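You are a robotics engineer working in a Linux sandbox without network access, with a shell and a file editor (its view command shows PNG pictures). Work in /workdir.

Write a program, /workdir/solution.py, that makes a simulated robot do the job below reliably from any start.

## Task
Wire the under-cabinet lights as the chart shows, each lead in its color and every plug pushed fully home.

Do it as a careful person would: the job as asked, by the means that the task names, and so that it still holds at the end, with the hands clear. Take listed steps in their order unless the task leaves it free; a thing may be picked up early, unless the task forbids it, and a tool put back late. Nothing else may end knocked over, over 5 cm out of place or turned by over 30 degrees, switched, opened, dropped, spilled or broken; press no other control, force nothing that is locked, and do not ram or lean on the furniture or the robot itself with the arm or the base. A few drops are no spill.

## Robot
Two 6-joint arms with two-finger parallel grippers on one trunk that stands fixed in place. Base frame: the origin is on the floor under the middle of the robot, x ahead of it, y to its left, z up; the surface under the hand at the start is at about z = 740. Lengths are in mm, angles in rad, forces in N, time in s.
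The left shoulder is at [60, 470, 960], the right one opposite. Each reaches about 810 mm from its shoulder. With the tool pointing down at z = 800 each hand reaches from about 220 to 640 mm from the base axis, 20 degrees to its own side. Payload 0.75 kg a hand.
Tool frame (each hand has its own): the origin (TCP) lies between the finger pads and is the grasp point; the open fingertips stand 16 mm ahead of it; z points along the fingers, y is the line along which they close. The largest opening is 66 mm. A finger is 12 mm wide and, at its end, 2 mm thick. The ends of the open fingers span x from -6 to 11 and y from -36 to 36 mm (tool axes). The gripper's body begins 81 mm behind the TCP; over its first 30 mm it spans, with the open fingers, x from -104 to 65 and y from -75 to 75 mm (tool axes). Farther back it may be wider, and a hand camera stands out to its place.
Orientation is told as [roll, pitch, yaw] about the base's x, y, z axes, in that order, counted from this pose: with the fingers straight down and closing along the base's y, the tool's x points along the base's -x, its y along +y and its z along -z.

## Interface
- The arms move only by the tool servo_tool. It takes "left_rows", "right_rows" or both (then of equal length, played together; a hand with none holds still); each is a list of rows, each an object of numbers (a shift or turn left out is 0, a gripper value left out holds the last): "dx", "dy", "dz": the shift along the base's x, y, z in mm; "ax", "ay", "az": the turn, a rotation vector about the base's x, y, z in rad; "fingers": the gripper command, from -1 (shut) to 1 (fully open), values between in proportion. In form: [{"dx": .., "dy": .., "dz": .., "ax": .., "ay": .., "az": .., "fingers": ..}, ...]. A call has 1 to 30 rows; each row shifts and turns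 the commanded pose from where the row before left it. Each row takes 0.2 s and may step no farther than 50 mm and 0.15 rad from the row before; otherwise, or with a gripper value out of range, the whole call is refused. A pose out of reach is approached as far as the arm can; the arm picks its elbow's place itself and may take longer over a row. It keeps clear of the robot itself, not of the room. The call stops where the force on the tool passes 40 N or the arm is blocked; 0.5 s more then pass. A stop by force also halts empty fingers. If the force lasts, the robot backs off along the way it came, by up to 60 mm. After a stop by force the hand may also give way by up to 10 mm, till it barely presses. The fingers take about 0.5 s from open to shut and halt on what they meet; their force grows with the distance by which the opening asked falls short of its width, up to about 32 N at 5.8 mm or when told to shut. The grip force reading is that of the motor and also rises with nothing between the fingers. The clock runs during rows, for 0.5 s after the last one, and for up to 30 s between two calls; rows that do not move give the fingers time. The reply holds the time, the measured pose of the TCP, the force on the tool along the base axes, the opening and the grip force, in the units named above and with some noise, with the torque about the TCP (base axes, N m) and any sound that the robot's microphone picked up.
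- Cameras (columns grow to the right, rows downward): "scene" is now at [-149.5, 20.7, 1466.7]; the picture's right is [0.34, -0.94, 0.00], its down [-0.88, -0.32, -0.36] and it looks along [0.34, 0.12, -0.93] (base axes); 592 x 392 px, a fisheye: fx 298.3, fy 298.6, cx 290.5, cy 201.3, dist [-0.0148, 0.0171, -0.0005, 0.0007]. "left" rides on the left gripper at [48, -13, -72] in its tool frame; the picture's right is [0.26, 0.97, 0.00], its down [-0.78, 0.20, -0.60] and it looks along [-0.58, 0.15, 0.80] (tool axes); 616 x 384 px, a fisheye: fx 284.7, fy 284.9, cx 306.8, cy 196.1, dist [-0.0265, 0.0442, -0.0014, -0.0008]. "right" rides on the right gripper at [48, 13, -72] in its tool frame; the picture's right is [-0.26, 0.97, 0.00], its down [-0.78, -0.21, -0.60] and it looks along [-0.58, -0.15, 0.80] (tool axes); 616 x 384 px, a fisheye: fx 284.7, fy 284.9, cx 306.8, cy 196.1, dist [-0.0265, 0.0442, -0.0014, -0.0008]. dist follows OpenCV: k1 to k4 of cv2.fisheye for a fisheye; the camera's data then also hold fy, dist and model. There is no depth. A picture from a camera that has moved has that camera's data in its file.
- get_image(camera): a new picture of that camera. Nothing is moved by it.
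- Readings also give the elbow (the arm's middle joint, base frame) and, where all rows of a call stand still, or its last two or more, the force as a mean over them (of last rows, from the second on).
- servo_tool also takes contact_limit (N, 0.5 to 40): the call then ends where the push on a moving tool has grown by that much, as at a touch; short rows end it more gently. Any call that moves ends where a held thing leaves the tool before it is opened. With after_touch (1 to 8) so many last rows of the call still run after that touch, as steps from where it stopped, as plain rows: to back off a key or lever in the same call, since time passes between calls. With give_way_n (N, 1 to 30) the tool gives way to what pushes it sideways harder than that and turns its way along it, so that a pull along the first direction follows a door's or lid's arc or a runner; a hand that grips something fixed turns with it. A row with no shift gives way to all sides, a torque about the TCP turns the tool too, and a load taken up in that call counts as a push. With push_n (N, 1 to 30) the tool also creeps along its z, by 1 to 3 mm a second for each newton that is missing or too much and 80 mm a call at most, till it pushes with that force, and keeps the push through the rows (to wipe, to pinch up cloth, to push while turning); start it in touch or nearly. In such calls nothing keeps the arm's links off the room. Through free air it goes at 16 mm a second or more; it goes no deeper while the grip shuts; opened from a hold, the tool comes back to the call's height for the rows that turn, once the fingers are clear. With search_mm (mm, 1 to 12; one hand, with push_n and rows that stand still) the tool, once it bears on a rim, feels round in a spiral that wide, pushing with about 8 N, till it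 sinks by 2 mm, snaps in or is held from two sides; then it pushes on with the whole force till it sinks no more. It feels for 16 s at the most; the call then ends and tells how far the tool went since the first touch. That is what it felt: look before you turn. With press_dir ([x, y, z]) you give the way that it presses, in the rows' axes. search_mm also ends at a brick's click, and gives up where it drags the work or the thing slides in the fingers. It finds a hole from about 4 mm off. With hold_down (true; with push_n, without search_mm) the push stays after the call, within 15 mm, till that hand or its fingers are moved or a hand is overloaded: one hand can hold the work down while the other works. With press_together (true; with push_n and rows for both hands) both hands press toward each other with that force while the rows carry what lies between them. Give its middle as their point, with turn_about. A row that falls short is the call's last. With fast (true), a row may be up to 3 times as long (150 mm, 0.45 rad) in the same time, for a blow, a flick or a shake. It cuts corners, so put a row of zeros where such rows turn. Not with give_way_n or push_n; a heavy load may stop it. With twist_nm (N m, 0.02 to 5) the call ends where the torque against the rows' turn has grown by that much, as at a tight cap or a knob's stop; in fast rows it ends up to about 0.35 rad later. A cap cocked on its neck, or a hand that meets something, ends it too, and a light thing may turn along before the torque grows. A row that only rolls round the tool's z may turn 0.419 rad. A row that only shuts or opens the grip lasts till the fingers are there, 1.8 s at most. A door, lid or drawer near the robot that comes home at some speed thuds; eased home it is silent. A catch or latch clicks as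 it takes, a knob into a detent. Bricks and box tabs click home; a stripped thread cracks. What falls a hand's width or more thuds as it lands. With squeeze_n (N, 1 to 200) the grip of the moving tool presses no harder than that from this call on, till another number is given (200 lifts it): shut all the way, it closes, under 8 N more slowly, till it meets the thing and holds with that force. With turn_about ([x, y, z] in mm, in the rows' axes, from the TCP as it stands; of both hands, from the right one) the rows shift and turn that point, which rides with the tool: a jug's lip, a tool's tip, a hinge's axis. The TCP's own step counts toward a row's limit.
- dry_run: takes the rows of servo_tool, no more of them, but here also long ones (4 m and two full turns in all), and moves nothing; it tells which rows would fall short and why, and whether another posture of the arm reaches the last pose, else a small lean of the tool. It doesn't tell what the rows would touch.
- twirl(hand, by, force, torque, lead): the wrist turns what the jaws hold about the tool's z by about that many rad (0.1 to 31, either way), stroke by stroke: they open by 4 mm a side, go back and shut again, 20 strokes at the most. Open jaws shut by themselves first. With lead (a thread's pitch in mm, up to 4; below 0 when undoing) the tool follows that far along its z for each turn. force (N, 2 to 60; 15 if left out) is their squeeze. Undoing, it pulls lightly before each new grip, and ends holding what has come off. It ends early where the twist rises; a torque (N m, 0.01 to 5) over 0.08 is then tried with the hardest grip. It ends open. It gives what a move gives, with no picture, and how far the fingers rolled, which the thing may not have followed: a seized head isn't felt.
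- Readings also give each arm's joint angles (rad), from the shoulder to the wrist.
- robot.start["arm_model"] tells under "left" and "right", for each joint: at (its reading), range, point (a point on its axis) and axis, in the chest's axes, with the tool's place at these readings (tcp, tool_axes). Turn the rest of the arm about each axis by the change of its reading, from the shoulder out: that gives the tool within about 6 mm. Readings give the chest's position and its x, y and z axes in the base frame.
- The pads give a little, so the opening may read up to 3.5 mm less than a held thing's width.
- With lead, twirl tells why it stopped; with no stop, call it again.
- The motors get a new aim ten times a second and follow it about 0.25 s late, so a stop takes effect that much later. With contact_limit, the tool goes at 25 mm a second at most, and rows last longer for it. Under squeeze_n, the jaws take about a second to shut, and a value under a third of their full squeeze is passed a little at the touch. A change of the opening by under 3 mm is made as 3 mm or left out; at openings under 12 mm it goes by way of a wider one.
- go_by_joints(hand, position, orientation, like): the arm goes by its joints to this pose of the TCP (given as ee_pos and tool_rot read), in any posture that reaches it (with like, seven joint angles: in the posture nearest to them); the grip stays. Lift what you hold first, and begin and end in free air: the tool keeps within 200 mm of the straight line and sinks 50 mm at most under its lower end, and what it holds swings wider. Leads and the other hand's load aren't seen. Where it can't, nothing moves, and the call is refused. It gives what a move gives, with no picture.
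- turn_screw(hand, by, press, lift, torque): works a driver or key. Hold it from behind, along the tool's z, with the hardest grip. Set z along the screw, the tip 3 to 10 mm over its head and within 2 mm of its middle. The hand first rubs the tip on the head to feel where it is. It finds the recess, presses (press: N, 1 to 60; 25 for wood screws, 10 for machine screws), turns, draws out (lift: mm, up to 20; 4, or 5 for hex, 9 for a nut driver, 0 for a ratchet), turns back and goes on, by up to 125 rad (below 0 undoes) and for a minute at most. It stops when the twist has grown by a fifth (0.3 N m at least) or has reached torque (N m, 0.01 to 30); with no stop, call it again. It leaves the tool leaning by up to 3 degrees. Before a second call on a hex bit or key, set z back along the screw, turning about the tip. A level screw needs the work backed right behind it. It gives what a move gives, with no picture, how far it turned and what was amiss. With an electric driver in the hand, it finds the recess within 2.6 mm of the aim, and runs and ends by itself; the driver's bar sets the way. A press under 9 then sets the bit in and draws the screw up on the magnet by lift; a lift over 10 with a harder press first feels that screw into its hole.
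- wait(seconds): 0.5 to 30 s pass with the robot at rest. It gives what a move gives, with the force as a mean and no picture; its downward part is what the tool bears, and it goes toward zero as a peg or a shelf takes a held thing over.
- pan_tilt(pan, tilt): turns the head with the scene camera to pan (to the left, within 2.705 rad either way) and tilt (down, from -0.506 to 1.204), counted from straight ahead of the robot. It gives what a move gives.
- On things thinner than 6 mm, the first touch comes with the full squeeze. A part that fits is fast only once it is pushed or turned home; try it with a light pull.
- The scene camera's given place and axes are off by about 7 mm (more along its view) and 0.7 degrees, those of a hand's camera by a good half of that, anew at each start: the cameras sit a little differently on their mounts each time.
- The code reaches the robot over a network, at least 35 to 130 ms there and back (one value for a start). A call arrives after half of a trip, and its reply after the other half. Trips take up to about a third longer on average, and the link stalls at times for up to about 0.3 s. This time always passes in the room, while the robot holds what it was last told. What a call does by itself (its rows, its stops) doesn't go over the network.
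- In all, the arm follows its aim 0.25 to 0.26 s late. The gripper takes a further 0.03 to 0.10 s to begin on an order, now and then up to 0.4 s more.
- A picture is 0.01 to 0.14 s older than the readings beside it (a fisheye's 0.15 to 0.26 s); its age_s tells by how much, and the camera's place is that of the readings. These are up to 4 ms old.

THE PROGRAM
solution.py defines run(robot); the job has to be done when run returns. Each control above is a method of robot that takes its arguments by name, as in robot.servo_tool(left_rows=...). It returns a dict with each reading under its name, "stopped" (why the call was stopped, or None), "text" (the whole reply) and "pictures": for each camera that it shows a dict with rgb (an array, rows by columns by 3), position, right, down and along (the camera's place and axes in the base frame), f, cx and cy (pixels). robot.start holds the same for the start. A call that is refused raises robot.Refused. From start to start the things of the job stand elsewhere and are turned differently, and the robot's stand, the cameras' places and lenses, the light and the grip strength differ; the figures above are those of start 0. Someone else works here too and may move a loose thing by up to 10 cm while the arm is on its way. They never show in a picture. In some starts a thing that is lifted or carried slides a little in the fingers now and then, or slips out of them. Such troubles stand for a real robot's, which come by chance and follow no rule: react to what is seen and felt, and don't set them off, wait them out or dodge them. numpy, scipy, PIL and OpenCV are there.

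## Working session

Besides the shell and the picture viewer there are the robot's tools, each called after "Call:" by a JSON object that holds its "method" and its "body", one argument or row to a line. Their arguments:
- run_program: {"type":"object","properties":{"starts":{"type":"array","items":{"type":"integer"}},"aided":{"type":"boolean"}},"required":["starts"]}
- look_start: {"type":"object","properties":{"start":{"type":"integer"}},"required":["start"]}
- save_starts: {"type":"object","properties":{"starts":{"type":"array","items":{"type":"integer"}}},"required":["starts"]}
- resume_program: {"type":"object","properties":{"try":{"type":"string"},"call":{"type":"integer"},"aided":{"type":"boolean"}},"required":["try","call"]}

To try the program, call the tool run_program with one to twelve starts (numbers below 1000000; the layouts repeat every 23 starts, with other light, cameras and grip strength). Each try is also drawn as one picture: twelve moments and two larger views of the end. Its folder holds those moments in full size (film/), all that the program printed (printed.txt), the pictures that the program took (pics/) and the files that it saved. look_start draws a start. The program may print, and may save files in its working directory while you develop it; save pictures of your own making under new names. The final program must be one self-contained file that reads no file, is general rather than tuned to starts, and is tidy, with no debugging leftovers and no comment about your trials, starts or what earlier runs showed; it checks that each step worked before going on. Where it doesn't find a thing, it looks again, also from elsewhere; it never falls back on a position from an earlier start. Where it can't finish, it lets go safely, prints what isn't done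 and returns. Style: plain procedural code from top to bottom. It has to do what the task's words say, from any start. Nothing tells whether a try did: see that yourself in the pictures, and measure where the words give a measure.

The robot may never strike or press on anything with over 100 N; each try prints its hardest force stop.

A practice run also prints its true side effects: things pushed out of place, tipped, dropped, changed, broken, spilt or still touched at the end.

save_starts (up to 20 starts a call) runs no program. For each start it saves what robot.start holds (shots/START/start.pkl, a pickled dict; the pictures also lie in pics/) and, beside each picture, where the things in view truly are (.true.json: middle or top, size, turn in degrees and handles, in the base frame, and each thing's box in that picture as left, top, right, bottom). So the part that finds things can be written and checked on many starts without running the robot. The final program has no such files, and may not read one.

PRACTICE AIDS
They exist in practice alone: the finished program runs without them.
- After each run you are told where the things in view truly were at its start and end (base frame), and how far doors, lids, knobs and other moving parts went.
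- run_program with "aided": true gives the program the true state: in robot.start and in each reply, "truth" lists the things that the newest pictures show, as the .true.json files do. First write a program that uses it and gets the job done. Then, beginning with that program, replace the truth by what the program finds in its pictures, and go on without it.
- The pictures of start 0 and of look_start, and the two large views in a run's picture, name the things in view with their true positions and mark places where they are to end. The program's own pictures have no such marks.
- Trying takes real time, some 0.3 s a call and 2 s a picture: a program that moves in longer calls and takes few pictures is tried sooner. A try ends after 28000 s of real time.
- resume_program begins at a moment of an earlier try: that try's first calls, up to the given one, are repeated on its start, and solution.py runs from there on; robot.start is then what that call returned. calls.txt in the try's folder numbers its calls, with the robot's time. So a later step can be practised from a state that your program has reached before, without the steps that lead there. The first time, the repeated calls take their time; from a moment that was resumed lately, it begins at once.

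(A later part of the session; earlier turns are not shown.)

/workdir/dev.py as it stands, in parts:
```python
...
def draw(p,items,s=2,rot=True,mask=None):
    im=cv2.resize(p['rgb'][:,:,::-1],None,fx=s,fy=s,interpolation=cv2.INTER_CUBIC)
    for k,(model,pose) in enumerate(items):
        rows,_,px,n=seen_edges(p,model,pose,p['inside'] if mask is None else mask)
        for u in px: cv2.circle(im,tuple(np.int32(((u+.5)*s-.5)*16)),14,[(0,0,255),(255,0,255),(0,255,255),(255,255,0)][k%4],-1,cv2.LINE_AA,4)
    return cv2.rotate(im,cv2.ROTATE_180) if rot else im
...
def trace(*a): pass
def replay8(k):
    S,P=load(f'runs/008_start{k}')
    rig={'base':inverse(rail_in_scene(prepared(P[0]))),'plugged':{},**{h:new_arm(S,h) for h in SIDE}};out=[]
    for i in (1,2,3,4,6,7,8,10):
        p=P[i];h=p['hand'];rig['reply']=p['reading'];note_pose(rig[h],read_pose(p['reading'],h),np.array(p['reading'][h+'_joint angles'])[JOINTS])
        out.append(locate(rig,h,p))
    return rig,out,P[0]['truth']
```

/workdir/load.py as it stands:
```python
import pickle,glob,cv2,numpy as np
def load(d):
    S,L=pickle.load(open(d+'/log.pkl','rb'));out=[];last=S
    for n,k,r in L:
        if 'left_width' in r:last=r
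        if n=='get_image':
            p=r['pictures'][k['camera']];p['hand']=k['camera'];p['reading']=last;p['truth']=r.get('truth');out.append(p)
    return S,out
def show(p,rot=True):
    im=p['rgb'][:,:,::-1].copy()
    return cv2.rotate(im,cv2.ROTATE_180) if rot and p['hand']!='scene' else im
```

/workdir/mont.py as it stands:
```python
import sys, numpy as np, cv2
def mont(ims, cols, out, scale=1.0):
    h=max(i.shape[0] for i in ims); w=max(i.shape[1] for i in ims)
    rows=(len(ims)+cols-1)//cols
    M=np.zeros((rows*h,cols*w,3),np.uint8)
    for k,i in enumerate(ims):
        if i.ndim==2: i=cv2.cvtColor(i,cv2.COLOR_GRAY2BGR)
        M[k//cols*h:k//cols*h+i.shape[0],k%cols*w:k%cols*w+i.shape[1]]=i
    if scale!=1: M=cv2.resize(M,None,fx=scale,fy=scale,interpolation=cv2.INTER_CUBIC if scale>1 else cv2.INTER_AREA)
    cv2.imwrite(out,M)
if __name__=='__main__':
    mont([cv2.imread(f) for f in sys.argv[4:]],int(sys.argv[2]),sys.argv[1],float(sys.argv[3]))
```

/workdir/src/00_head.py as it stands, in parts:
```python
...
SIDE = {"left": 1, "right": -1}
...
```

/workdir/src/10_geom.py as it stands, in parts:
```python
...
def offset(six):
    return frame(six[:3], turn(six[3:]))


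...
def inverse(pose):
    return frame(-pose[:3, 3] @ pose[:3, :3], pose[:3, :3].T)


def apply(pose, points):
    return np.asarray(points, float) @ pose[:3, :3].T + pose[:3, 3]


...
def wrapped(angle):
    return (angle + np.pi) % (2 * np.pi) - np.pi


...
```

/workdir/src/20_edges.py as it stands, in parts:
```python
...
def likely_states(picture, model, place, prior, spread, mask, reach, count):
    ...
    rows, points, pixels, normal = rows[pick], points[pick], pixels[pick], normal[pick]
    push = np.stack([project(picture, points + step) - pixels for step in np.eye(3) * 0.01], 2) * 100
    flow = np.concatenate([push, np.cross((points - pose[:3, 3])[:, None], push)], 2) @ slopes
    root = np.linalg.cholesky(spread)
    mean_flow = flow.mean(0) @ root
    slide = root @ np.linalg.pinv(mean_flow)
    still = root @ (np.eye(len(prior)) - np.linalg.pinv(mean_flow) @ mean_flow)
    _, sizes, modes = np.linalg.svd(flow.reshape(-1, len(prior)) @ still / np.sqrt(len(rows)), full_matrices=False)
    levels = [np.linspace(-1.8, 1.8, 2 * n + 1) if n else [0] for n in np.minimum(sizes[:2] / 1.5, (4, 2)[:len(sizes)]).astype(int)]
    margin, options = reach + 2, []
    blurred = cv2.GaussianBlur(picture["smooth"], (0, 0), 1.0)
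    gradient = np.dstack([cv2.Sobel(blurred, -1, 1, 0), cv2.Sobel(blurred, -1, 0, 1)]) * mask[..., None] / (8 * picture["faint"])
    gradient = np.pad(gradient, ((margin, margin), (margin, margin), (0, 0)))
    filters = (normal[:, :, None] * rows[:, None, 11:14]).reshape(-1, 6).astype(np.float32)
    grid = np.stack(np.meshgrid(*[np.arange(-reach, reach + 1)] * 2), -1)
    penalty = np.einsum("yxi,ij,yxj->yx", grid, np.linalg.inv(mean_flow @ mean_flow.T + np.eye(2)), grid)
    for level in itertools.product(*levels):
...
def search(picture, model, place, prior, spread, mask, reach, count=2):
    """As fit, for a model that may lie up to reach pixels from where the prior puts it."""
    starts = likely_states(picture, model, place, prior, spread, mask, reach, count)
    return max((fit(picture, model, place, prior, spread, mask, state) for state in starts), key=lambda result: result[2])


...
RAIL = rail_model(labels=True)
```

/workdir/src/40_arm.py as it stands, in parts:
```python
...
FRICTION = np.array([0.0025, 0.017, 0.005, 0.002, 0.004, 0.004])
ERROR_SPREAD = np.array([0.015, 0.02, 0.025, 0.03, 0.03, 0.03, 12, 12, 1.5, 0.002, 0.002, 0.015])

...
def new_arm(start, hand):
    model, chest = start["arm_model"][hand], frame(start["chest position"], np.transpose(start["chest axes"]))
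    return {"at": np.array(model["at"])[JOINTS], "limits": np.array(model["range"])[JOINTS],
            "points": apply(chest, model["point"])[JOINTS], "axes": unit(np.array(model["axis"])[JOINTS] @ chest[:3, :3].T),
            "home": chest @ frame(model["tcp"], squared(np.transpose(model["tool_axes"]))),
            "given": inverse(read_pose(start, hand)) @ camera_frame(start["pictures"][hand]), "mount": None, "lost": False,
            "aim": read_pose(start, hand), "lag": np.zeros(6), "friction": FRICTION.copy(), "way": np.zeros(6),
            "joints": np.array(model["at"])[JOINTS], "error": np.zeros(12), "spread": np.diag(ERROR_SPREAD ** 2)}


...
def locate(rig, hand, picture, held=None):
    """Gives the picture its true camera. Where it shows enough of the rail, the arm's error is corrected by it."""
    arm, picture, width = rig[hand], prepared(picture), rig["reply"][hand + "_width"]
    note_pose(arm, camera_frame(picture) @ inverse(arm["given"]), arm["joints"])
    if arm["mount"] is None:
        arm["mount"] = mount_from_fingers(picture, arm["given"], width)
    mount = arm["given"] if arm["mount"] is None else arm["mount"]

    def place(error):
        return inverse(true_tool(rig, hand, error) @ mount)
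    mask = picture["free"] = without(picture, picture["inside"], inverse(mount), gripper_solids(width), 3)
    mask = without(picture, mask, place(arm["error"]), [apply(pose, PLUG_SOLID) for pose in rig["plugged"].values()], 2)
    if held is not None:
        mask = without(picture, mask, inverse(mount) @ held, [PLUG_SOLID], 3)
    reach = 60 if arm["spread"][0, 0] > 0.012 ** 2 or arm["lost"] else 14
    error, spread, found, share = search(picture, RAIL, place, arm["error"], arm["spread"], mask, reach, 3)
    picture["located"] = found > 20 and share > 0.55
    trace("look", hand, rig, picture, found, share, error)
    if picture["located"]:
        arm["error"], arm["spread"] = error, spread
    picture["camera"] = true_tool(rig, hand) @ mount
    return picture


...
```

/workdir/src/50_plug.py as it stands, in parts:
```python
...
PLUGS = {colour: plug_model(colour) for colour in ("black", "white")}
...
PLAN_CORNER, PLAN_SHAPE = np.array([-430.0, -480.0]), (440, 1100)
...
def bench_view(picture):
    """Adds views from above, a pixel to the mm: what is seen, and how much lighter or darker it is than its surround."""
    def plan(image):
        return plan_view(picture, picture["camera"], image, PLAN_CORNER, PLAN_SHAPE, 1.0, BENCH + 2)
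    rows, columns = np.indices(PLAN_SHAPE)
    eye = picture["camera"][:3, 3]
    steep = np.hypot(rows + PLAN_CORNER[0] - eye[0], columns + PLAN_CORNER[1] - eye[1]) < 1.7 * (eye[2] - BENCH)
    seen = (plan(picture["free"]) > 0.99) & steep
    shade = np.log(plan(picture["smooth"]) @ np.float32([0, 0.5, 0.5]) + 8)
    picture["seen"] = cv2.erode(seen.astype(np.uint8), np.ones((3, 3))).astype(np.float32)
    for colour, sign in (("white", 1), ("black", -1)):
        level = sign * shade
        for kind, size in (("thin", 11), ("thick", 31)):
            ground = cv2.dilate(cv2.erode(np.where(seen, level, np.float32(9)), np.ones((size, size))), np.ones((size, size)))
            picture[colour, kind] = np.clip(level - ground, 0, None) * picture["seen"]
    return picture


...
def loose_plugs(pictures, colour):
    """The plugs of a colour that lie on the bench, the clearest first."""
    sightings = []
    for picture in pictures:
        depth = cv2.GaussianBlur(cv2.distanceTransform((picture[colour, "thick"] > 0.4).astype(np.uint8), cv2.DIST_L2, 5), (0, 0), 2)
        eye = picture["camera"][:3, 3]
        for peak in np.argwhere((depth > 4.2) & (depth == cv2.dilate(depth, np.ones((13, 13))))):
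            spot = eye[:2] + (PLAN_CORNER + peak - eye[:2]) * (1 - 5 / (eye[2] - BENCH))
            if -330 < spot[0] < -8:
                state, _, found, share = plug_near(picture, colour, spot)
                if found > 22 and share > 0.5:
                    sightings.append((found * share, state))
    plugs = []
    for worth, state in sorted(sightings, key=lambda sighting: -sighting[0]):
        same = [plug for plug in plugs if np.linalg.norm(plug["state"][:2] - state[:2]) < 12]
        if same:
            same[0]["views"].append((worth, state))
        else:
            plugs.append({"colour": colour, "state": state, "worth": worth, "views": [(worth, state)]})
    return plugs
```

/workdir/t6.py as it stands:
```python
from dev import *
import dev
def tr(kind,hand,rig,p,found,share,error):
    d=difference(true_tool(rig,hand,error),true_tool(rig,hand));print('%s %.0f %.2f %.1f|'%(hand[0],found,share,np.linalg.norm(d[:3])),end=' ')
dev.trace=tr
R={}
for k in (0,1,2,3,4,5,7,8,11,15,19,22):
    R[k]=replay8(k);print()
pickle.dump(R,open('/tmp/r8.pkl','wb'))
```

```bash
cd /workdir; sed -i 's/for i in (1,2,3,4,6,7,8,10):/for i in (3,2,1,4,8,7,6,10):/' dev.py; python3 t6.py; cat > t7.py <<'E'
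from dev import *
R=pickle.load(open('/tmp/r8.pkl','rb'))
for k,(rig,P,T) in R.items():
    t0=time.time();P=[bench_view(p) for i,p in enumerate(P) if i not in(3,7) and p['located']];t1=time.time()
    E=np.array([rig[h]['error'][6:] for h in SIDE]).mean(0);B=offset(E)@rig['base'];o=''
    for c in PLUGS:
        tr=[]
        for t in T:
            if t['name']==c+' plug':
                a=np.radians(t['yaw']+90);tr.append(np.r_[apply(B,np.array(t['centre'])-5*np.array([np.cos(a),np.sin(a),0]))[:2],a])
        tr=np.array(tr);hit=0
        for g in loose_plugs(P,c):
            d=tr-g['state'];j=np.hypot(d[:,0],d[:,1]).argmin()
            ok=np.hypot(*d[j,:2])<10;hit+=ok
            o+=' %d/%d'%(g['worth'],len(g['views']))+(('' if abs(wrapped(d[j,2]))<.1 else '(ANG %.0f)'%np.degrees(wrapped(d[j,2]))) if ok else '(FALSE %s)'%g['state'][:2].round())
        o+=' [%d of %d] |'%(hit,len(tr))
    print(k,o,'%.1f %.1f'%(t1-t0,time.time()-t1))
E
python3 t7.py
```

```text
l 331 0.86 3.8| l 244 0.86 0.5| l 86 0.84 0.3| l 305 0.93 0.7| r 260 0.80 13.1| r 152 0.80 2.7| r 53 0.79 0.8| r 132 0.87 1.8| 
l 291 0.91 14.4| l 268 0.83 2.1| l 163 0.88 2.2| l 280 0.94 2.8| r 328 0.90 4.7| r 118 0.89 2.1| r 37 0.93 1.8| r 122 0.95 1.0| 
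l 318 0.78 11.1| l 214 0.77 0.5| l 24 0.37 14.0| l 240 0.86 0.8| r 321 0.85 9.9| r 213 0.87 4.0| r 60 0.85 2.0| r 166 0.86 2.0| 
l 281 0.86 12.7| l 317 0.85 3.1| l 228 0.83 1.2| l 331 0.90 4.1| r 227 0.87 14.4| r 59 0.84 1.9| r 0 0.00 0.0| r 66 0.94 2.0| 
l 314 0.70 9.2| l 250 0.79 1.3| l 74 0.71 1.4| l 278 0.83 0.6| r 291 0.77 13.8| r 148 0.78 0.7| r 50 0.77 1.6| r 122 0.90 0.5| 
l 293 0.92 9.3| l 278 0.85 3.0| l 229 0.82 2.3| l 261 0.91 3.0| r 225 0.91 12.3| r 62 0.88 2.0| r 0 0.00 0.0| r 61 0.88 2.3| 
l 282 0.86 16.9| l 240 0.86 2.7| l 54 0.69 0.5| l 258 0.93 1.2| r 339 0.90 18.0| r 221 0.88 1.6| r 61 0.86 1.0| r 174 0.90 0.3| 
l 340 0.78 11.1| l 252 0.75 2.1| l 63 0.60 2.1| l 280 0.84 4.7| r 302 0.79 16.0| r 111 0.82 1.7| r 53 0.83 2.1| r 123 0.91 2.6| 
l 322 0.83 21.3| l 338 0.80 2.1| l 225 0.81 0.6| l 288 0.87 0.3| r 260 0.86 26.2| r 112 0.89 5.7| r 0 0.00 1.0| r 66 0.93 2.0| 
l 282 0.86 14.5| l 351 0.85 1.7| l 227 0.81 1.5| l 342 0.92 3.9| r 144 0.48 11.6| r 79 0.62 14.8| r 17 0.29 17.8| r 62 0.49 6.6| 
l 334 0.80 20.4| l 216 0.78 0.9| l 41 0.71 0.6| l 243 0.86 1.1| r 330 0.88 11.3| r 259 0.87 2.2| r 115 0.91 1.5| r 230 0.92 0.4| 
l 297 0.77 17.3| l 211 0.71 1.6| l 62 0.60 0.4| l 266 0.79 1.3| r 311 0.81 7.5| r 113 0.83 1.1| r 54 0.85 1.0| r 120 0.89 0.4| 
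0  41/2 40/3 36/2 27/2 15/2(FALSE [-25. 580.]) 14/1(FALSE [-320.  622.]) 12/1(FALSE [-168.  546.]) [4 of 4] | 44/4 41/4 41/2 40/2 38/3 32/1 16/1(FALSE [-295.  289.]) 15/1(FALSE [-304.  334.]) [6 of 6] | 0.4 1.7
1  43/4 38/3 35/4 35/1 24/1(FALSE [-281.  299.]) 21/1(FALSE [-180.  590.]) 20/2(FALSE [-100.  452.]) 18/1(FALSE [-85. 560.]) 17/1(FALSE [-130.  562.]) 16/1(FALSE [-142.  516.]) 15/1(FALSE [-144.  621.]) 14/1(FALSE [-283.  210.]) 14/1(FALSE [-101.  -37.]) 13/2(FALSE [-141.  545.]) [4 of 4] | 43/3 41/1 38/2 36/3 29/2 29/2 18/1(FALSE [-145.  579.]) 16/1(FALSE [-155.  615.]) 16/1(FALSE [-62. 546.]) 16/1(FALSE [-120.  592.]) 16/1(FALSE [-305.  173.]) [6 of 6] | 0.4 2.5
2  44/2 42/2 41/2 40/1 [4 of 4] | 47/3 42/2 40/2 38/2 31/1 28/1(ANG -179) 15/1(FALSE [-305.  289.]) [6 of 6] | 0.4 1.1
3  44/1 43/1 40/2 33/1 20/1(FALSE [-182.  593.]) 18/1(FALSE [-144.  468.]) 18/1(FALSE [-153.    5.]) 16/1(FALSE [-311.  136.]) 16/1(FALSE [-177.  577.]) 14/1(FALSE [-174.  561.]) 12/1(FALSE [-191.   -2.]) [4 of 4] | 40/2 37/2 34/1 34/1 33/1 33/2 [6 of 6] | 0.4 1.5
4  45/3 43/1 42/3 32/3 20/1(FALSE [-91. 594.]) 14/1(FALSE [-61. 578.]) 13/1(FALSE [-53. 624.]) [4 of 4] | 43/2 41/1 40/2 39/2 38/1 34/1 [6 of 6] | 0.4 1.0
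5  46/2 44/3 44/2 44/4 23/1(FALSE [-282.  149.]) 17/1(FALSE [-94. 611.]) 16/1(FALSE [-142.  536.]) 16/2(FALSE [-283.  307.]) 15/1(FALSE [-283.  172.]) 15/1(FALSE [-165.  532.]) 14/2(FALSE [-134.  500.]) 14/1(FALSE [-99. 510.]) 14/1(FALSE [-281.  132.]) [4 of 4] | 46/1 46/2 44/2 43/2 43/3 33/2 23/1(FALSE [-305.  139.]) 21/1(FALSE [-145.  573.]) 19/1(FALSE [-109.  571.]) 15/1(FALSE [-146.  547.]) 13/1(FALSE [-305.  152.]) [6 of 6] | 0.4 2.4
7  43/3 41/4 38/2 37/2 20/2(FALSE [-135.  467.]) 18/1(FALSE [-170.  544.]) 16/1(FALSE [-162.  517.]) 15/1(FALSE [-282.  244.]) [4 of 4] | 41/2 41/2 39/4 38/2 37/2 36/1 20/1(FALSE [-149.  561.]) 19/1(FALSE [-304.  251.]) 17/1(FALSE [-303.  317.]) [6 of 6] | 0.5 2.1
8  45/3 40/1 35/2 34/1 23/1(FALSE [-184.  596.]) 21/2(FALSE [-173.  556.]) 17/1(FALSE [-138.  583.]) 14/1(FALSE [-141.  602.]) 13/1(FALSE [ -1. 565.]) [4 of 4] | 40/2 39/2 38/2 37/2 36/1 33/1 19/1(FALSE [-128.  614.]) [6 of 6] | 0.4 1.6
11  45/1 44/1 42/2 30/3 20/2(FALSE [-181.  -84.]) 18/1(FALSE [-296.  333.]) [4 of 4] | 42/2 41/2 41/1 37/2 32/1 27/1 21/1(FALSE [-274.  329.]) 14/1(FALSE [-274.  368.]) [6 of 6] | 0.3 0.8
15  44/2 38/1 37/2 22/2 17/1(FALSE [-183.  592.]) 15/1(FALSE [-119.   61.]) 15/1(FALSE [-13. 471.]) 14/1(FALSE [-300.  -37.]) 14/1(FALSE [-150.  505.]) 14/1(FALSE [-283.  217.]) [4 of 4] | 40/2 40/1(FALSE [-169. -270.]) 38/1(FALSE [-168. -181.]) 37/1(FALSE [-180. -247.]) 36/1 36/1 33/2 16/2(FALSE [-321.  321.]) [4 of 6] | 0.3 1.0
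19  45/2 44/2 40/2 38/2 21/1(FALSE [-187.  605.]) 19/1(FALSE [-151.  566.]) 17/2(FALSE [-180.  581.]) 17/2(FALSE [-277.  484.]) 14/1(FALSE [-179.  467.]) 14/1(FALSE [-229.  226.]) 11/1(FALSE [-297.  481.]) [4 of 4] | 43/2 42/3 38/2 33/1 30/1 27/2 25/1(FALSE [-117.  600.]) 20/1(FALSE [-152.  597.]) 15/1(FALSE [-124.  624.]) [6 of 6] | 0.5 1.8
22  42/3 40/2 35/1 27/3 16/1(FALSE [  1. 594.]) 15/1(FALSE [-181.  581.]) 15/1(FALSE [-142.  460.]) 14/1(FALSE [  1. 567.]) [4 of 4] | 43/1 41/1 40/3 36/2 31/2 24/2 15/1(FALSE [-165.  589.]) [6 of 6] | 0.4 1.3
```

```bash
cd /workdir; cat > t8.py <<'E'
from dev import *
R=pickle.load(open('/tmp/r8.pkl','rb'))
rig,P,T=R[15]
ims=[draw(p,[(RAIL,inverse(p['camera']))],2,True,p['free'])[:500] for p in (P[4],P[5],R[2][1][2],R[4][1][0])]
mont(ims,2,'v/a.png',.8)
np.set_printoptions(precision=0)
for k in R:
    print(k,*[np.r_[R[k][0][h]['error'][:6]*1000,R[k][0][h]['error'][6:9],R[k][0][h]['error'][9:]*1000] for h in SIDE])
E
python3 t8.py
```

```text
0 [-12.  -1.  -1.  51. -34.  24.   4.   9.  -0.  -1.   0.   2.] [  0.   3.  -2. -36.  24. -33.   7.   5.   0.  -0.   0.   0.]
1 [ 24.   6. -11. -72. -18. -37.  -4.  -7.   0.   0.   0. -12.] [-9.  1.  3. -1.  5. -2.  0. -2.  0. -1. -0. -6.]
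2 [-12.  -2.  -0.  31. -13.  18.   6.  12.  -0.  -0.   0.  -1.] [-15.   2.  -2.  58.  18.  11.  15.   5.  -0.   0.  -0.  -8.]
3 [ 13.  -3.  -2. -41.   1.   7. -15.  -8.   0.   1.   0.   6.] [ -5.  -4.   4.  23.  -2.  25. -11.  -8.   0.  -0.   0.  -5.]
4 [ -8.  -6.   6.  28. -19.  -9.  10.  -1.  -0.  -0.   0.   1.] [ -8.   9. -11.  -5.  -2.  19.   8.  -2.   0.  -0.   0.  -1.]
5 [ 19.   7. -13. -68. -22. -42.  -9.  -1.   0.   0.   0.  -9.] [  7.   1. -11. -28.  -2.   4.  -3.   7.   0.  -0.   0.   0.]
7 [ -2.  -9.   5.  39. -19.  -7. -12.  10.  -0.  -0.   0.   6.] [ -4.   0.  -5.  65. -13.  24.  -8.  -2.  -0.   0.  -0.  -7.]
8 [ 28.   1.  -8. -91.  19. -14. -13. -10.   0.   1.   0.  -5.] [  3.  10. -16. -29.  32.  67. -17.  -7.   0.  -0.   0.  -5.]
11 [ -6.  -6.   7.  39. -12.  13. -15.  16.  -0.  -0.   0.   3.] [ 13.  -7.   1. -16.  -9. -41. -16.  10.   0.  -0.   0.  -8.]
15 [ 11.   5. -14. -58. -16.  13.  -3.  -1.   0.   0.   0.  -4.] [  6.   9.  -4.  -2.  -8. -15.   4.  11.  -0.  -0.  -0.   0.]
19 [ -2.   4.  -4. -40.  15.  11.   4.   8.   0.   0.   0.  -6.] [ -1.   4.  -3. -26.  17. -53.   7.   9.   0.  -1.  -0.  -3.]
22 [  6.   8. -15. -56.  17. -13.   8.  -5.   0.   0.   0.  -6.] [-15.   2.  -1.  37. -19.  23.   5.  -5.  -0.   0.   0.  -7.]
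```

View /workdir/v/a.png

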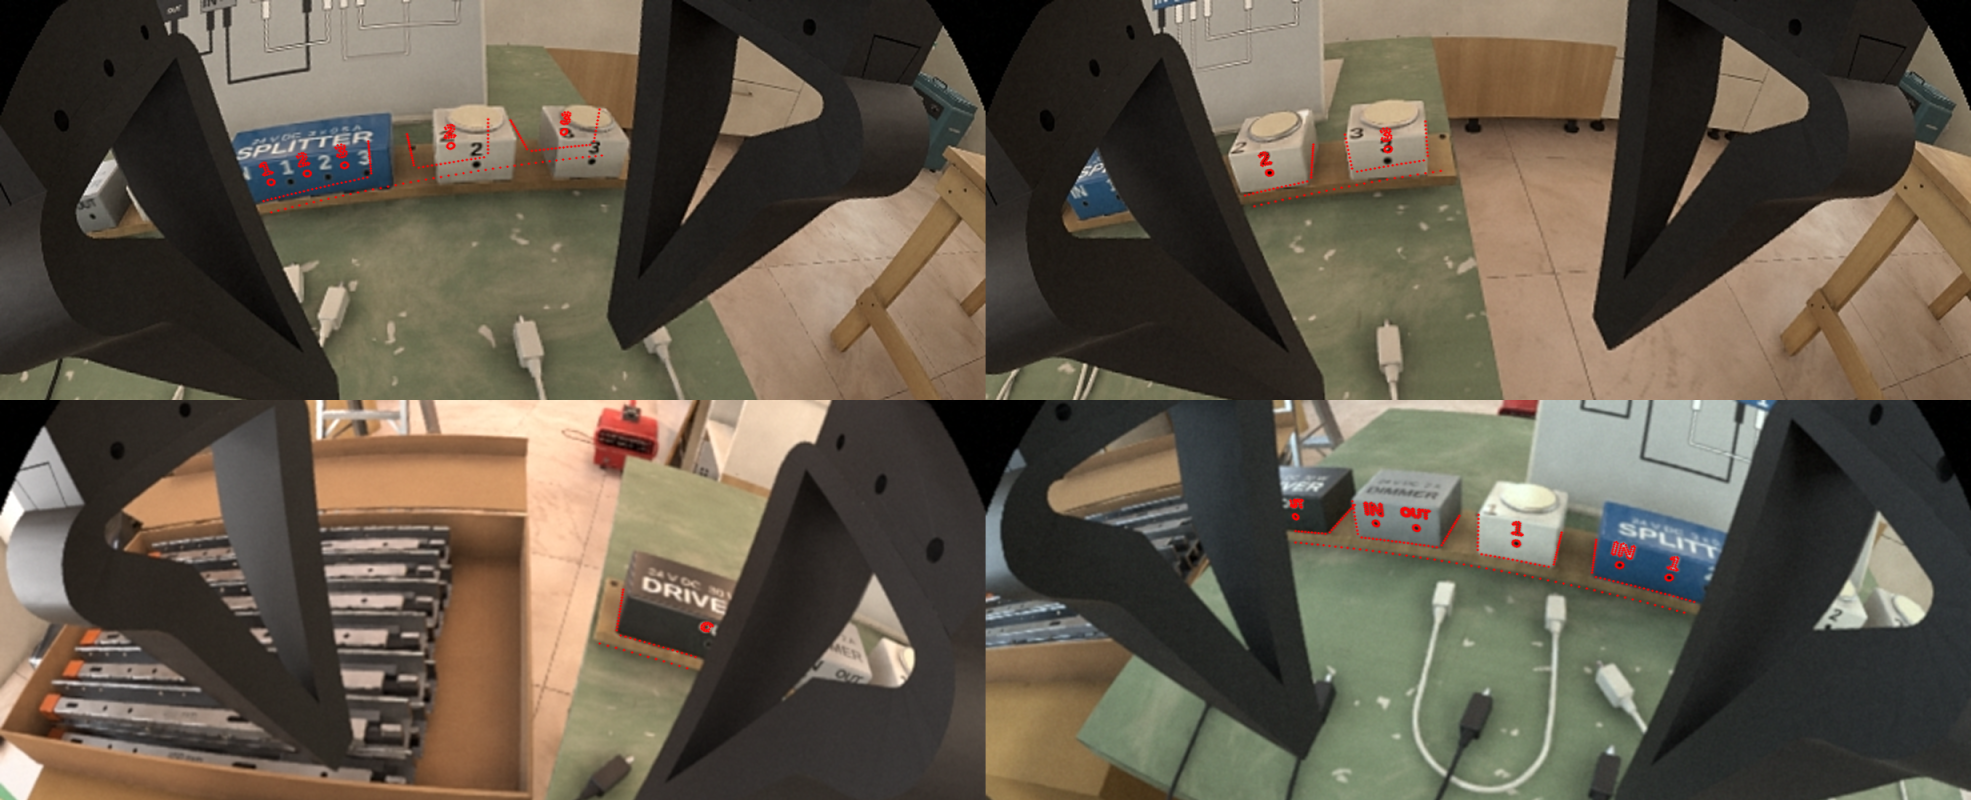

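```bash
cd /workdir; python3 - <<'E'
s=open('src/40_arm.py').read()
s=s.replace("[0.015, 0.02, 0.025, 0.03, 0.03, 0.03, 12, 12, 1.5, 0.002, 0.002, 0.015]","[0.018, 0.012, 0.015, 0.06, 0.03, 0.045, 12, 12, 1.5, 0.002, 0.002, 0.012]")
a=s.index("    reach = 60 if");b=s.index('    picture["camera"] =')
s=s[:a]+'''    searches = [(arm["spread"], 14, 20, 0.6)] * arm["located"] + [(np.diag(ERROR_SPREAD ** 2), 60, 90, 0.65)]
    for spread, reach, least, least_share in searches:
        error, spread, found, share = search(picture, RAIL, place, arm["error"], spread, mask, reach, 3)
        picture["located"] = found > least and share > least_share
        trace("look", hand, rig, picture, found, share, error)
        if picture["located"]:
            arm["error"], arm["spread"], arm["located"] = error, spread, True
        if picture["located"] or found < 120 * share:
            break
'''+s[b:]
s=s.replace('"lost": False','"located": False')
open('src/40_arm.py','w').write(s)
s=open('src/20_edges.py').read()
s=s.replace("np.linspace(-1.8, 1.8, 2 * n + 1)","np.linspace(-2, 2, 2 * n + 1)").replace("(4, 2)[:len(sizes)]","(6, 2)[:len(sizes)]")
open('src/20_edges.py','w').write(s)
s=open('src/50_plug.py').read()
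s=s.replace('''    shade = np.log(plan(picture["smooth"]) @ np.float32([0, 0.5, 0.5]) + 8)
''','''    colours = plan(picture["smooth"]) + 8
    shade, green = np.log(colours @ np.float32([0, 0.5, 0.5])), np.log(colours[..., 1] / colours[..., 0])
    middle = seen & (rows + PLAN_CORNER[0] > -200) & (rows + PLAN_CORNER[0] < -20) & (np.abs(columns + PLAN_CORNER[1] - 60) < 350)
    bench = seen & (green > np.median(green[middle] if middle.any() else 0) - 0.1)
    picture["bench"] = cv2.blur(np.float32(bench), (61, 61)) / (cv2.blur(np.float32(seen), (61, 61)) + 1e-3)
''')
s=s.replace("if -330 < spot[0] < -8:",'if -330 < spot[0] < -8 and picture["bench"][tuple(peak)] > 0.3:')
open('src/50_plug.py','w').write(s)
E
python3 t6.py; python3 t7.py
cat > t8.py <<'E'
from dev import *
R=pickle.load(open('/tmp/r8.pkl','rb'));ims=[]
for k in (0,11,15,19):
    rig,P,T=R[k];P=[bench_view(p) for i,p in enumerate(P) if i not in(3,7) and p['located']]
    n=sum(p['seen'] for p in P)
    for c in PLUGS:
        m=sum(np.clip(p[c,'thin']/.5,0,1) for p in P)/(n+1e-6)
        im=cv2.cvtColor((m*255).astype(np.uint8),cv2.COLOR_GRAY2BGR);im[n==0]=(90,0,0);ims.append(im[::-1,::-1])
mont(ims,2,'v/a.png',.9)
E
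python3 t8.py
```

```text
l 334 0.87 5.5| l 240 0.85 1.2| l 86 0.84 1.1| l 307 0.93 0.4| r 260 0.80 12.6| r 152 0.80 2.3| r 53 0.79 1.1| r 132 0.88 1.7| 
l 290 0.91 12.2| l 266 0.83 2.7| l 168 0.91 1.7| l 280 0.94 1.5| r 329 0.90 3.9| r 118 0.89 2.7| r 37 0.93 1.5| r 122 0.95 0.9| 
l 317 0.78 11.6| l 212 0.76 0.4| l 21 0.63 1.0| l 243 0.87 1.0| r 321 0.85 9.5| r 213 0.87 3.1| r 61 0.86 1.5| r 166 0.86 1.4| 
l 280 0.86 12.6| l 314 0.84 2.8| l 234 0.85 0.6| l 328 0.89 2.9| r 226 0.87 14.0| r 58 0.83 1.6| r 0 0.00 0.0| r 0 0.00 0.0| r 62 0.90 2.1| 
l 316 0.71 9.8| l 251 0.79 1.0| l 80 0.77 1.6| l 281 0.84 0.5| r 292 0.78 13.8| r 145 0.76 0.7| r 50 0.77 1.7| r 123 0.90 0.6| 
l 293 0.92 7.3| l 276 0.84 1.7| l 236 0.85 1.7| l 259 0.91 2.1| r 225 0.90 11.8| r 61 0.87 1.9| r 0 0.00 0.0| r 0 0.00 0.0| r 61 0.88 1.5| 
l 285 0.87 16.4| l 240 0.86 3.3| l 53 0.68 1.0| l 257 0.93 1.2| r 335 0.89 16.6| r 220 0.88 1.5| r 61 0.86 0.5| r 174 0.90 0.8| 
l 346 0.79 9.3| l 263 0.78 1.8| l 66 0.63 0.3| l 282 0.85 2.6| r 303 0.79 14.7| r 109 0.81 1.0| r 53 0.83 2.0| r 123 0.91 1.7| 
l 149 0.37 13.9| l 336 0.80 21.5| l 234 0.84 1.7| l 290 0.88 0.3| r 258 0.85 26.3| r 112 0.89 5.0| r 0 0.00 0.8| r 4 0.88 13.9| r 66 0.93 1.7| 
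l 285 0.87 11.5| l 352 0.85 1.4| l 234 0.84 1.1| l 339 0.91 2.5| r 261 0.86 9.6| r 116 0.91 2.9| r 5 0.95 2.6| r 120 0.95 1.7| 
l 335 0.80 18.9| l 214 0.77 0.8| l 39 0.69 1.2| l 245 0.87 0.7| r 329 0.87 11.0| r 255 0.86 1.5| r 116 0.92 1.6| r 229 0.92 0.5| 
l 294 0.76 15.4| l 209 0.70 1.5| l 67 0.66 2.0| l 265 0.79 1.7| r 310 0.81 8.3| r 115 0.85 1.6| r 54 0.85 0.8| r 120 0.89 1.0| 
0  43/2 40/3 36/2 30/2 15/2(FALSE [-25. 579.]) 14/1(FALSE [-282.  321.]) [4 of 4] | 44/4 41/4 41/2 40/2 40/3 34/1 [6 of 6] | 0.4 1.4
1  42/4 38/1 38/2 34/3 20/1(FALSE [-180.  590.]) 19/1(FALSE [-101.  453.]) 18/1(FALSE [-281.  165.]) 17/2(FALSE [-130.  562.]) 16/1(FALSE [-142.  514.]) 16/1(FALSE [-282.  192.]) 15/1(FALSE [-87. 566.]) 14/1(FALSE [-183.  607.]) 14/1(FALSE [-137.  -48.]) 13/1(FALSE [-141.  545.]) [4 of 4] | 43/3 41/1 39/2 36/3 30/2 30/2 20/2(FALSE [-145.  579.]) 17/1(FALSE [-155.  615.]) 17/1(FALSE [-61. 546.]) 15/1(FALSE [-120.  591.]) [6 of 6] | 0.4 2.0
2  45/2 44/3 43/2 41/3 21/2(FALSE [-138.  563.]) [4 of 4] | 46/3 42/2 40/3 38/2 30/1 25/1(FALSE [-66. 613.]) 22/1(FALSE [-99. 600.]) 21/1 [6 of 6] | 0.4 1.4
3  44/1 41/1 40/2 33/2 20/1(FALSE [-182.  593.]) 17/1(FALSE [-154.    7.]) [4 of 4] | 40/2 38/2 35/1 34/2 34/1 33/2 [6 of 6] | 0.3 1.5
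4  43/1 43/3 42/2 29/3 21/1(FALSE [-91. 594.]) 16/1(FALSE [-54. 624.]) [4 of 4] | 43/2 41/1 40/2 39/2 38/1 34/1 [6 of 6] | 0.5 0.9
5  49/2 46/2 45/4 44/3 19/1(FALSE [-282.  169.]) 17/2(FALSE [-93. 611.]) 16/1(FALSE [-142.  535.]) 15/1(FALSE [-283.  296.]) 14/1(FALSE [-165.  531.]) 14/1(FALSE [-142.  504.]) [4 of 4] | 48/2 45/1 44/2 43/2 39/2 33/2 21/1(FALSE [-145.  572.]) [6 of 6] | 0.3 1.9
7  46/3 41/3 40/2 38/2 20/2(FALSE [-135.  467.]) 19/1(FALSE [-98. 569.]) 16/1(FALSE [-169.  544.]) 16/1(FALSE [-162.  518.]) 15/1(FALSE [-282.  244.]) [4 of 4] | 41/2 41/2 39/4 38/2 37/2 36/1 19/1(FALSE [-149.  561.]) [6 of 6] | 0.4 1.9
8  45/2 39/1 36/3 35/1 22/1(FALSE [-185.  595.]) 21/1(FALSE [-174.  555.]) 19/2(FALSE [-139.  583.]) 16/1(FALSE [-180.  579.]) 14/1(FALSE [  0. 567.]) [4 of 4] | 40/2 39/2 38/2 37/1 36/1 33/1 19/1(FALSE [-129.  613.]) [6 of 6] | 0.4 1.5
11  45/1 44/1 43/2 31/3 22/2(FALSE [-181.  -85.]) [4 of 4] | 41/2 38/1 37/1 33/1 27/1 16/1(FALSE [-274.  335.]) 14/1(FALSE [-274.  369.]) [5 of 6] | 0.3 0.6
15  43/2 39/2 38/1 21/2(FALSE [-168.  302.]) 16/1(FALSE [-183.  591.]) 14/1(FALSE [-150.  503.]) 14/1(FALSE [-120.   60.]) [3 of 4] | 41/2 39/2 38/2 38/2 36/1 33/2 15/1(FALSE [-139.  502.]) [6 of 6] | 0.3 0.9
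19  45/2 44/2 40/2 37/2 20/1(FALSE [-187.  607.]) 19/1(FALSE [-180.  582.]) 17/1(FALSE [-150.  566.]) [4 of 4] | 43/2 42/3 38/2 33/1 31/1 28/2 27/1(FALSE [-117.  600.]) 20/1(FALSE [-152.  597.]) 14/1(FALSE [-123.  624.]) [6 of 6] | 0.5 1.3
22  42/3 40/2 35/1 26/4 [4 of 4] | 43/1 41/1 40/2 36/2 31/1 25/2 14/1(FALSE [-198.  222.]) [6 of 6] | 0.5 1.1
```

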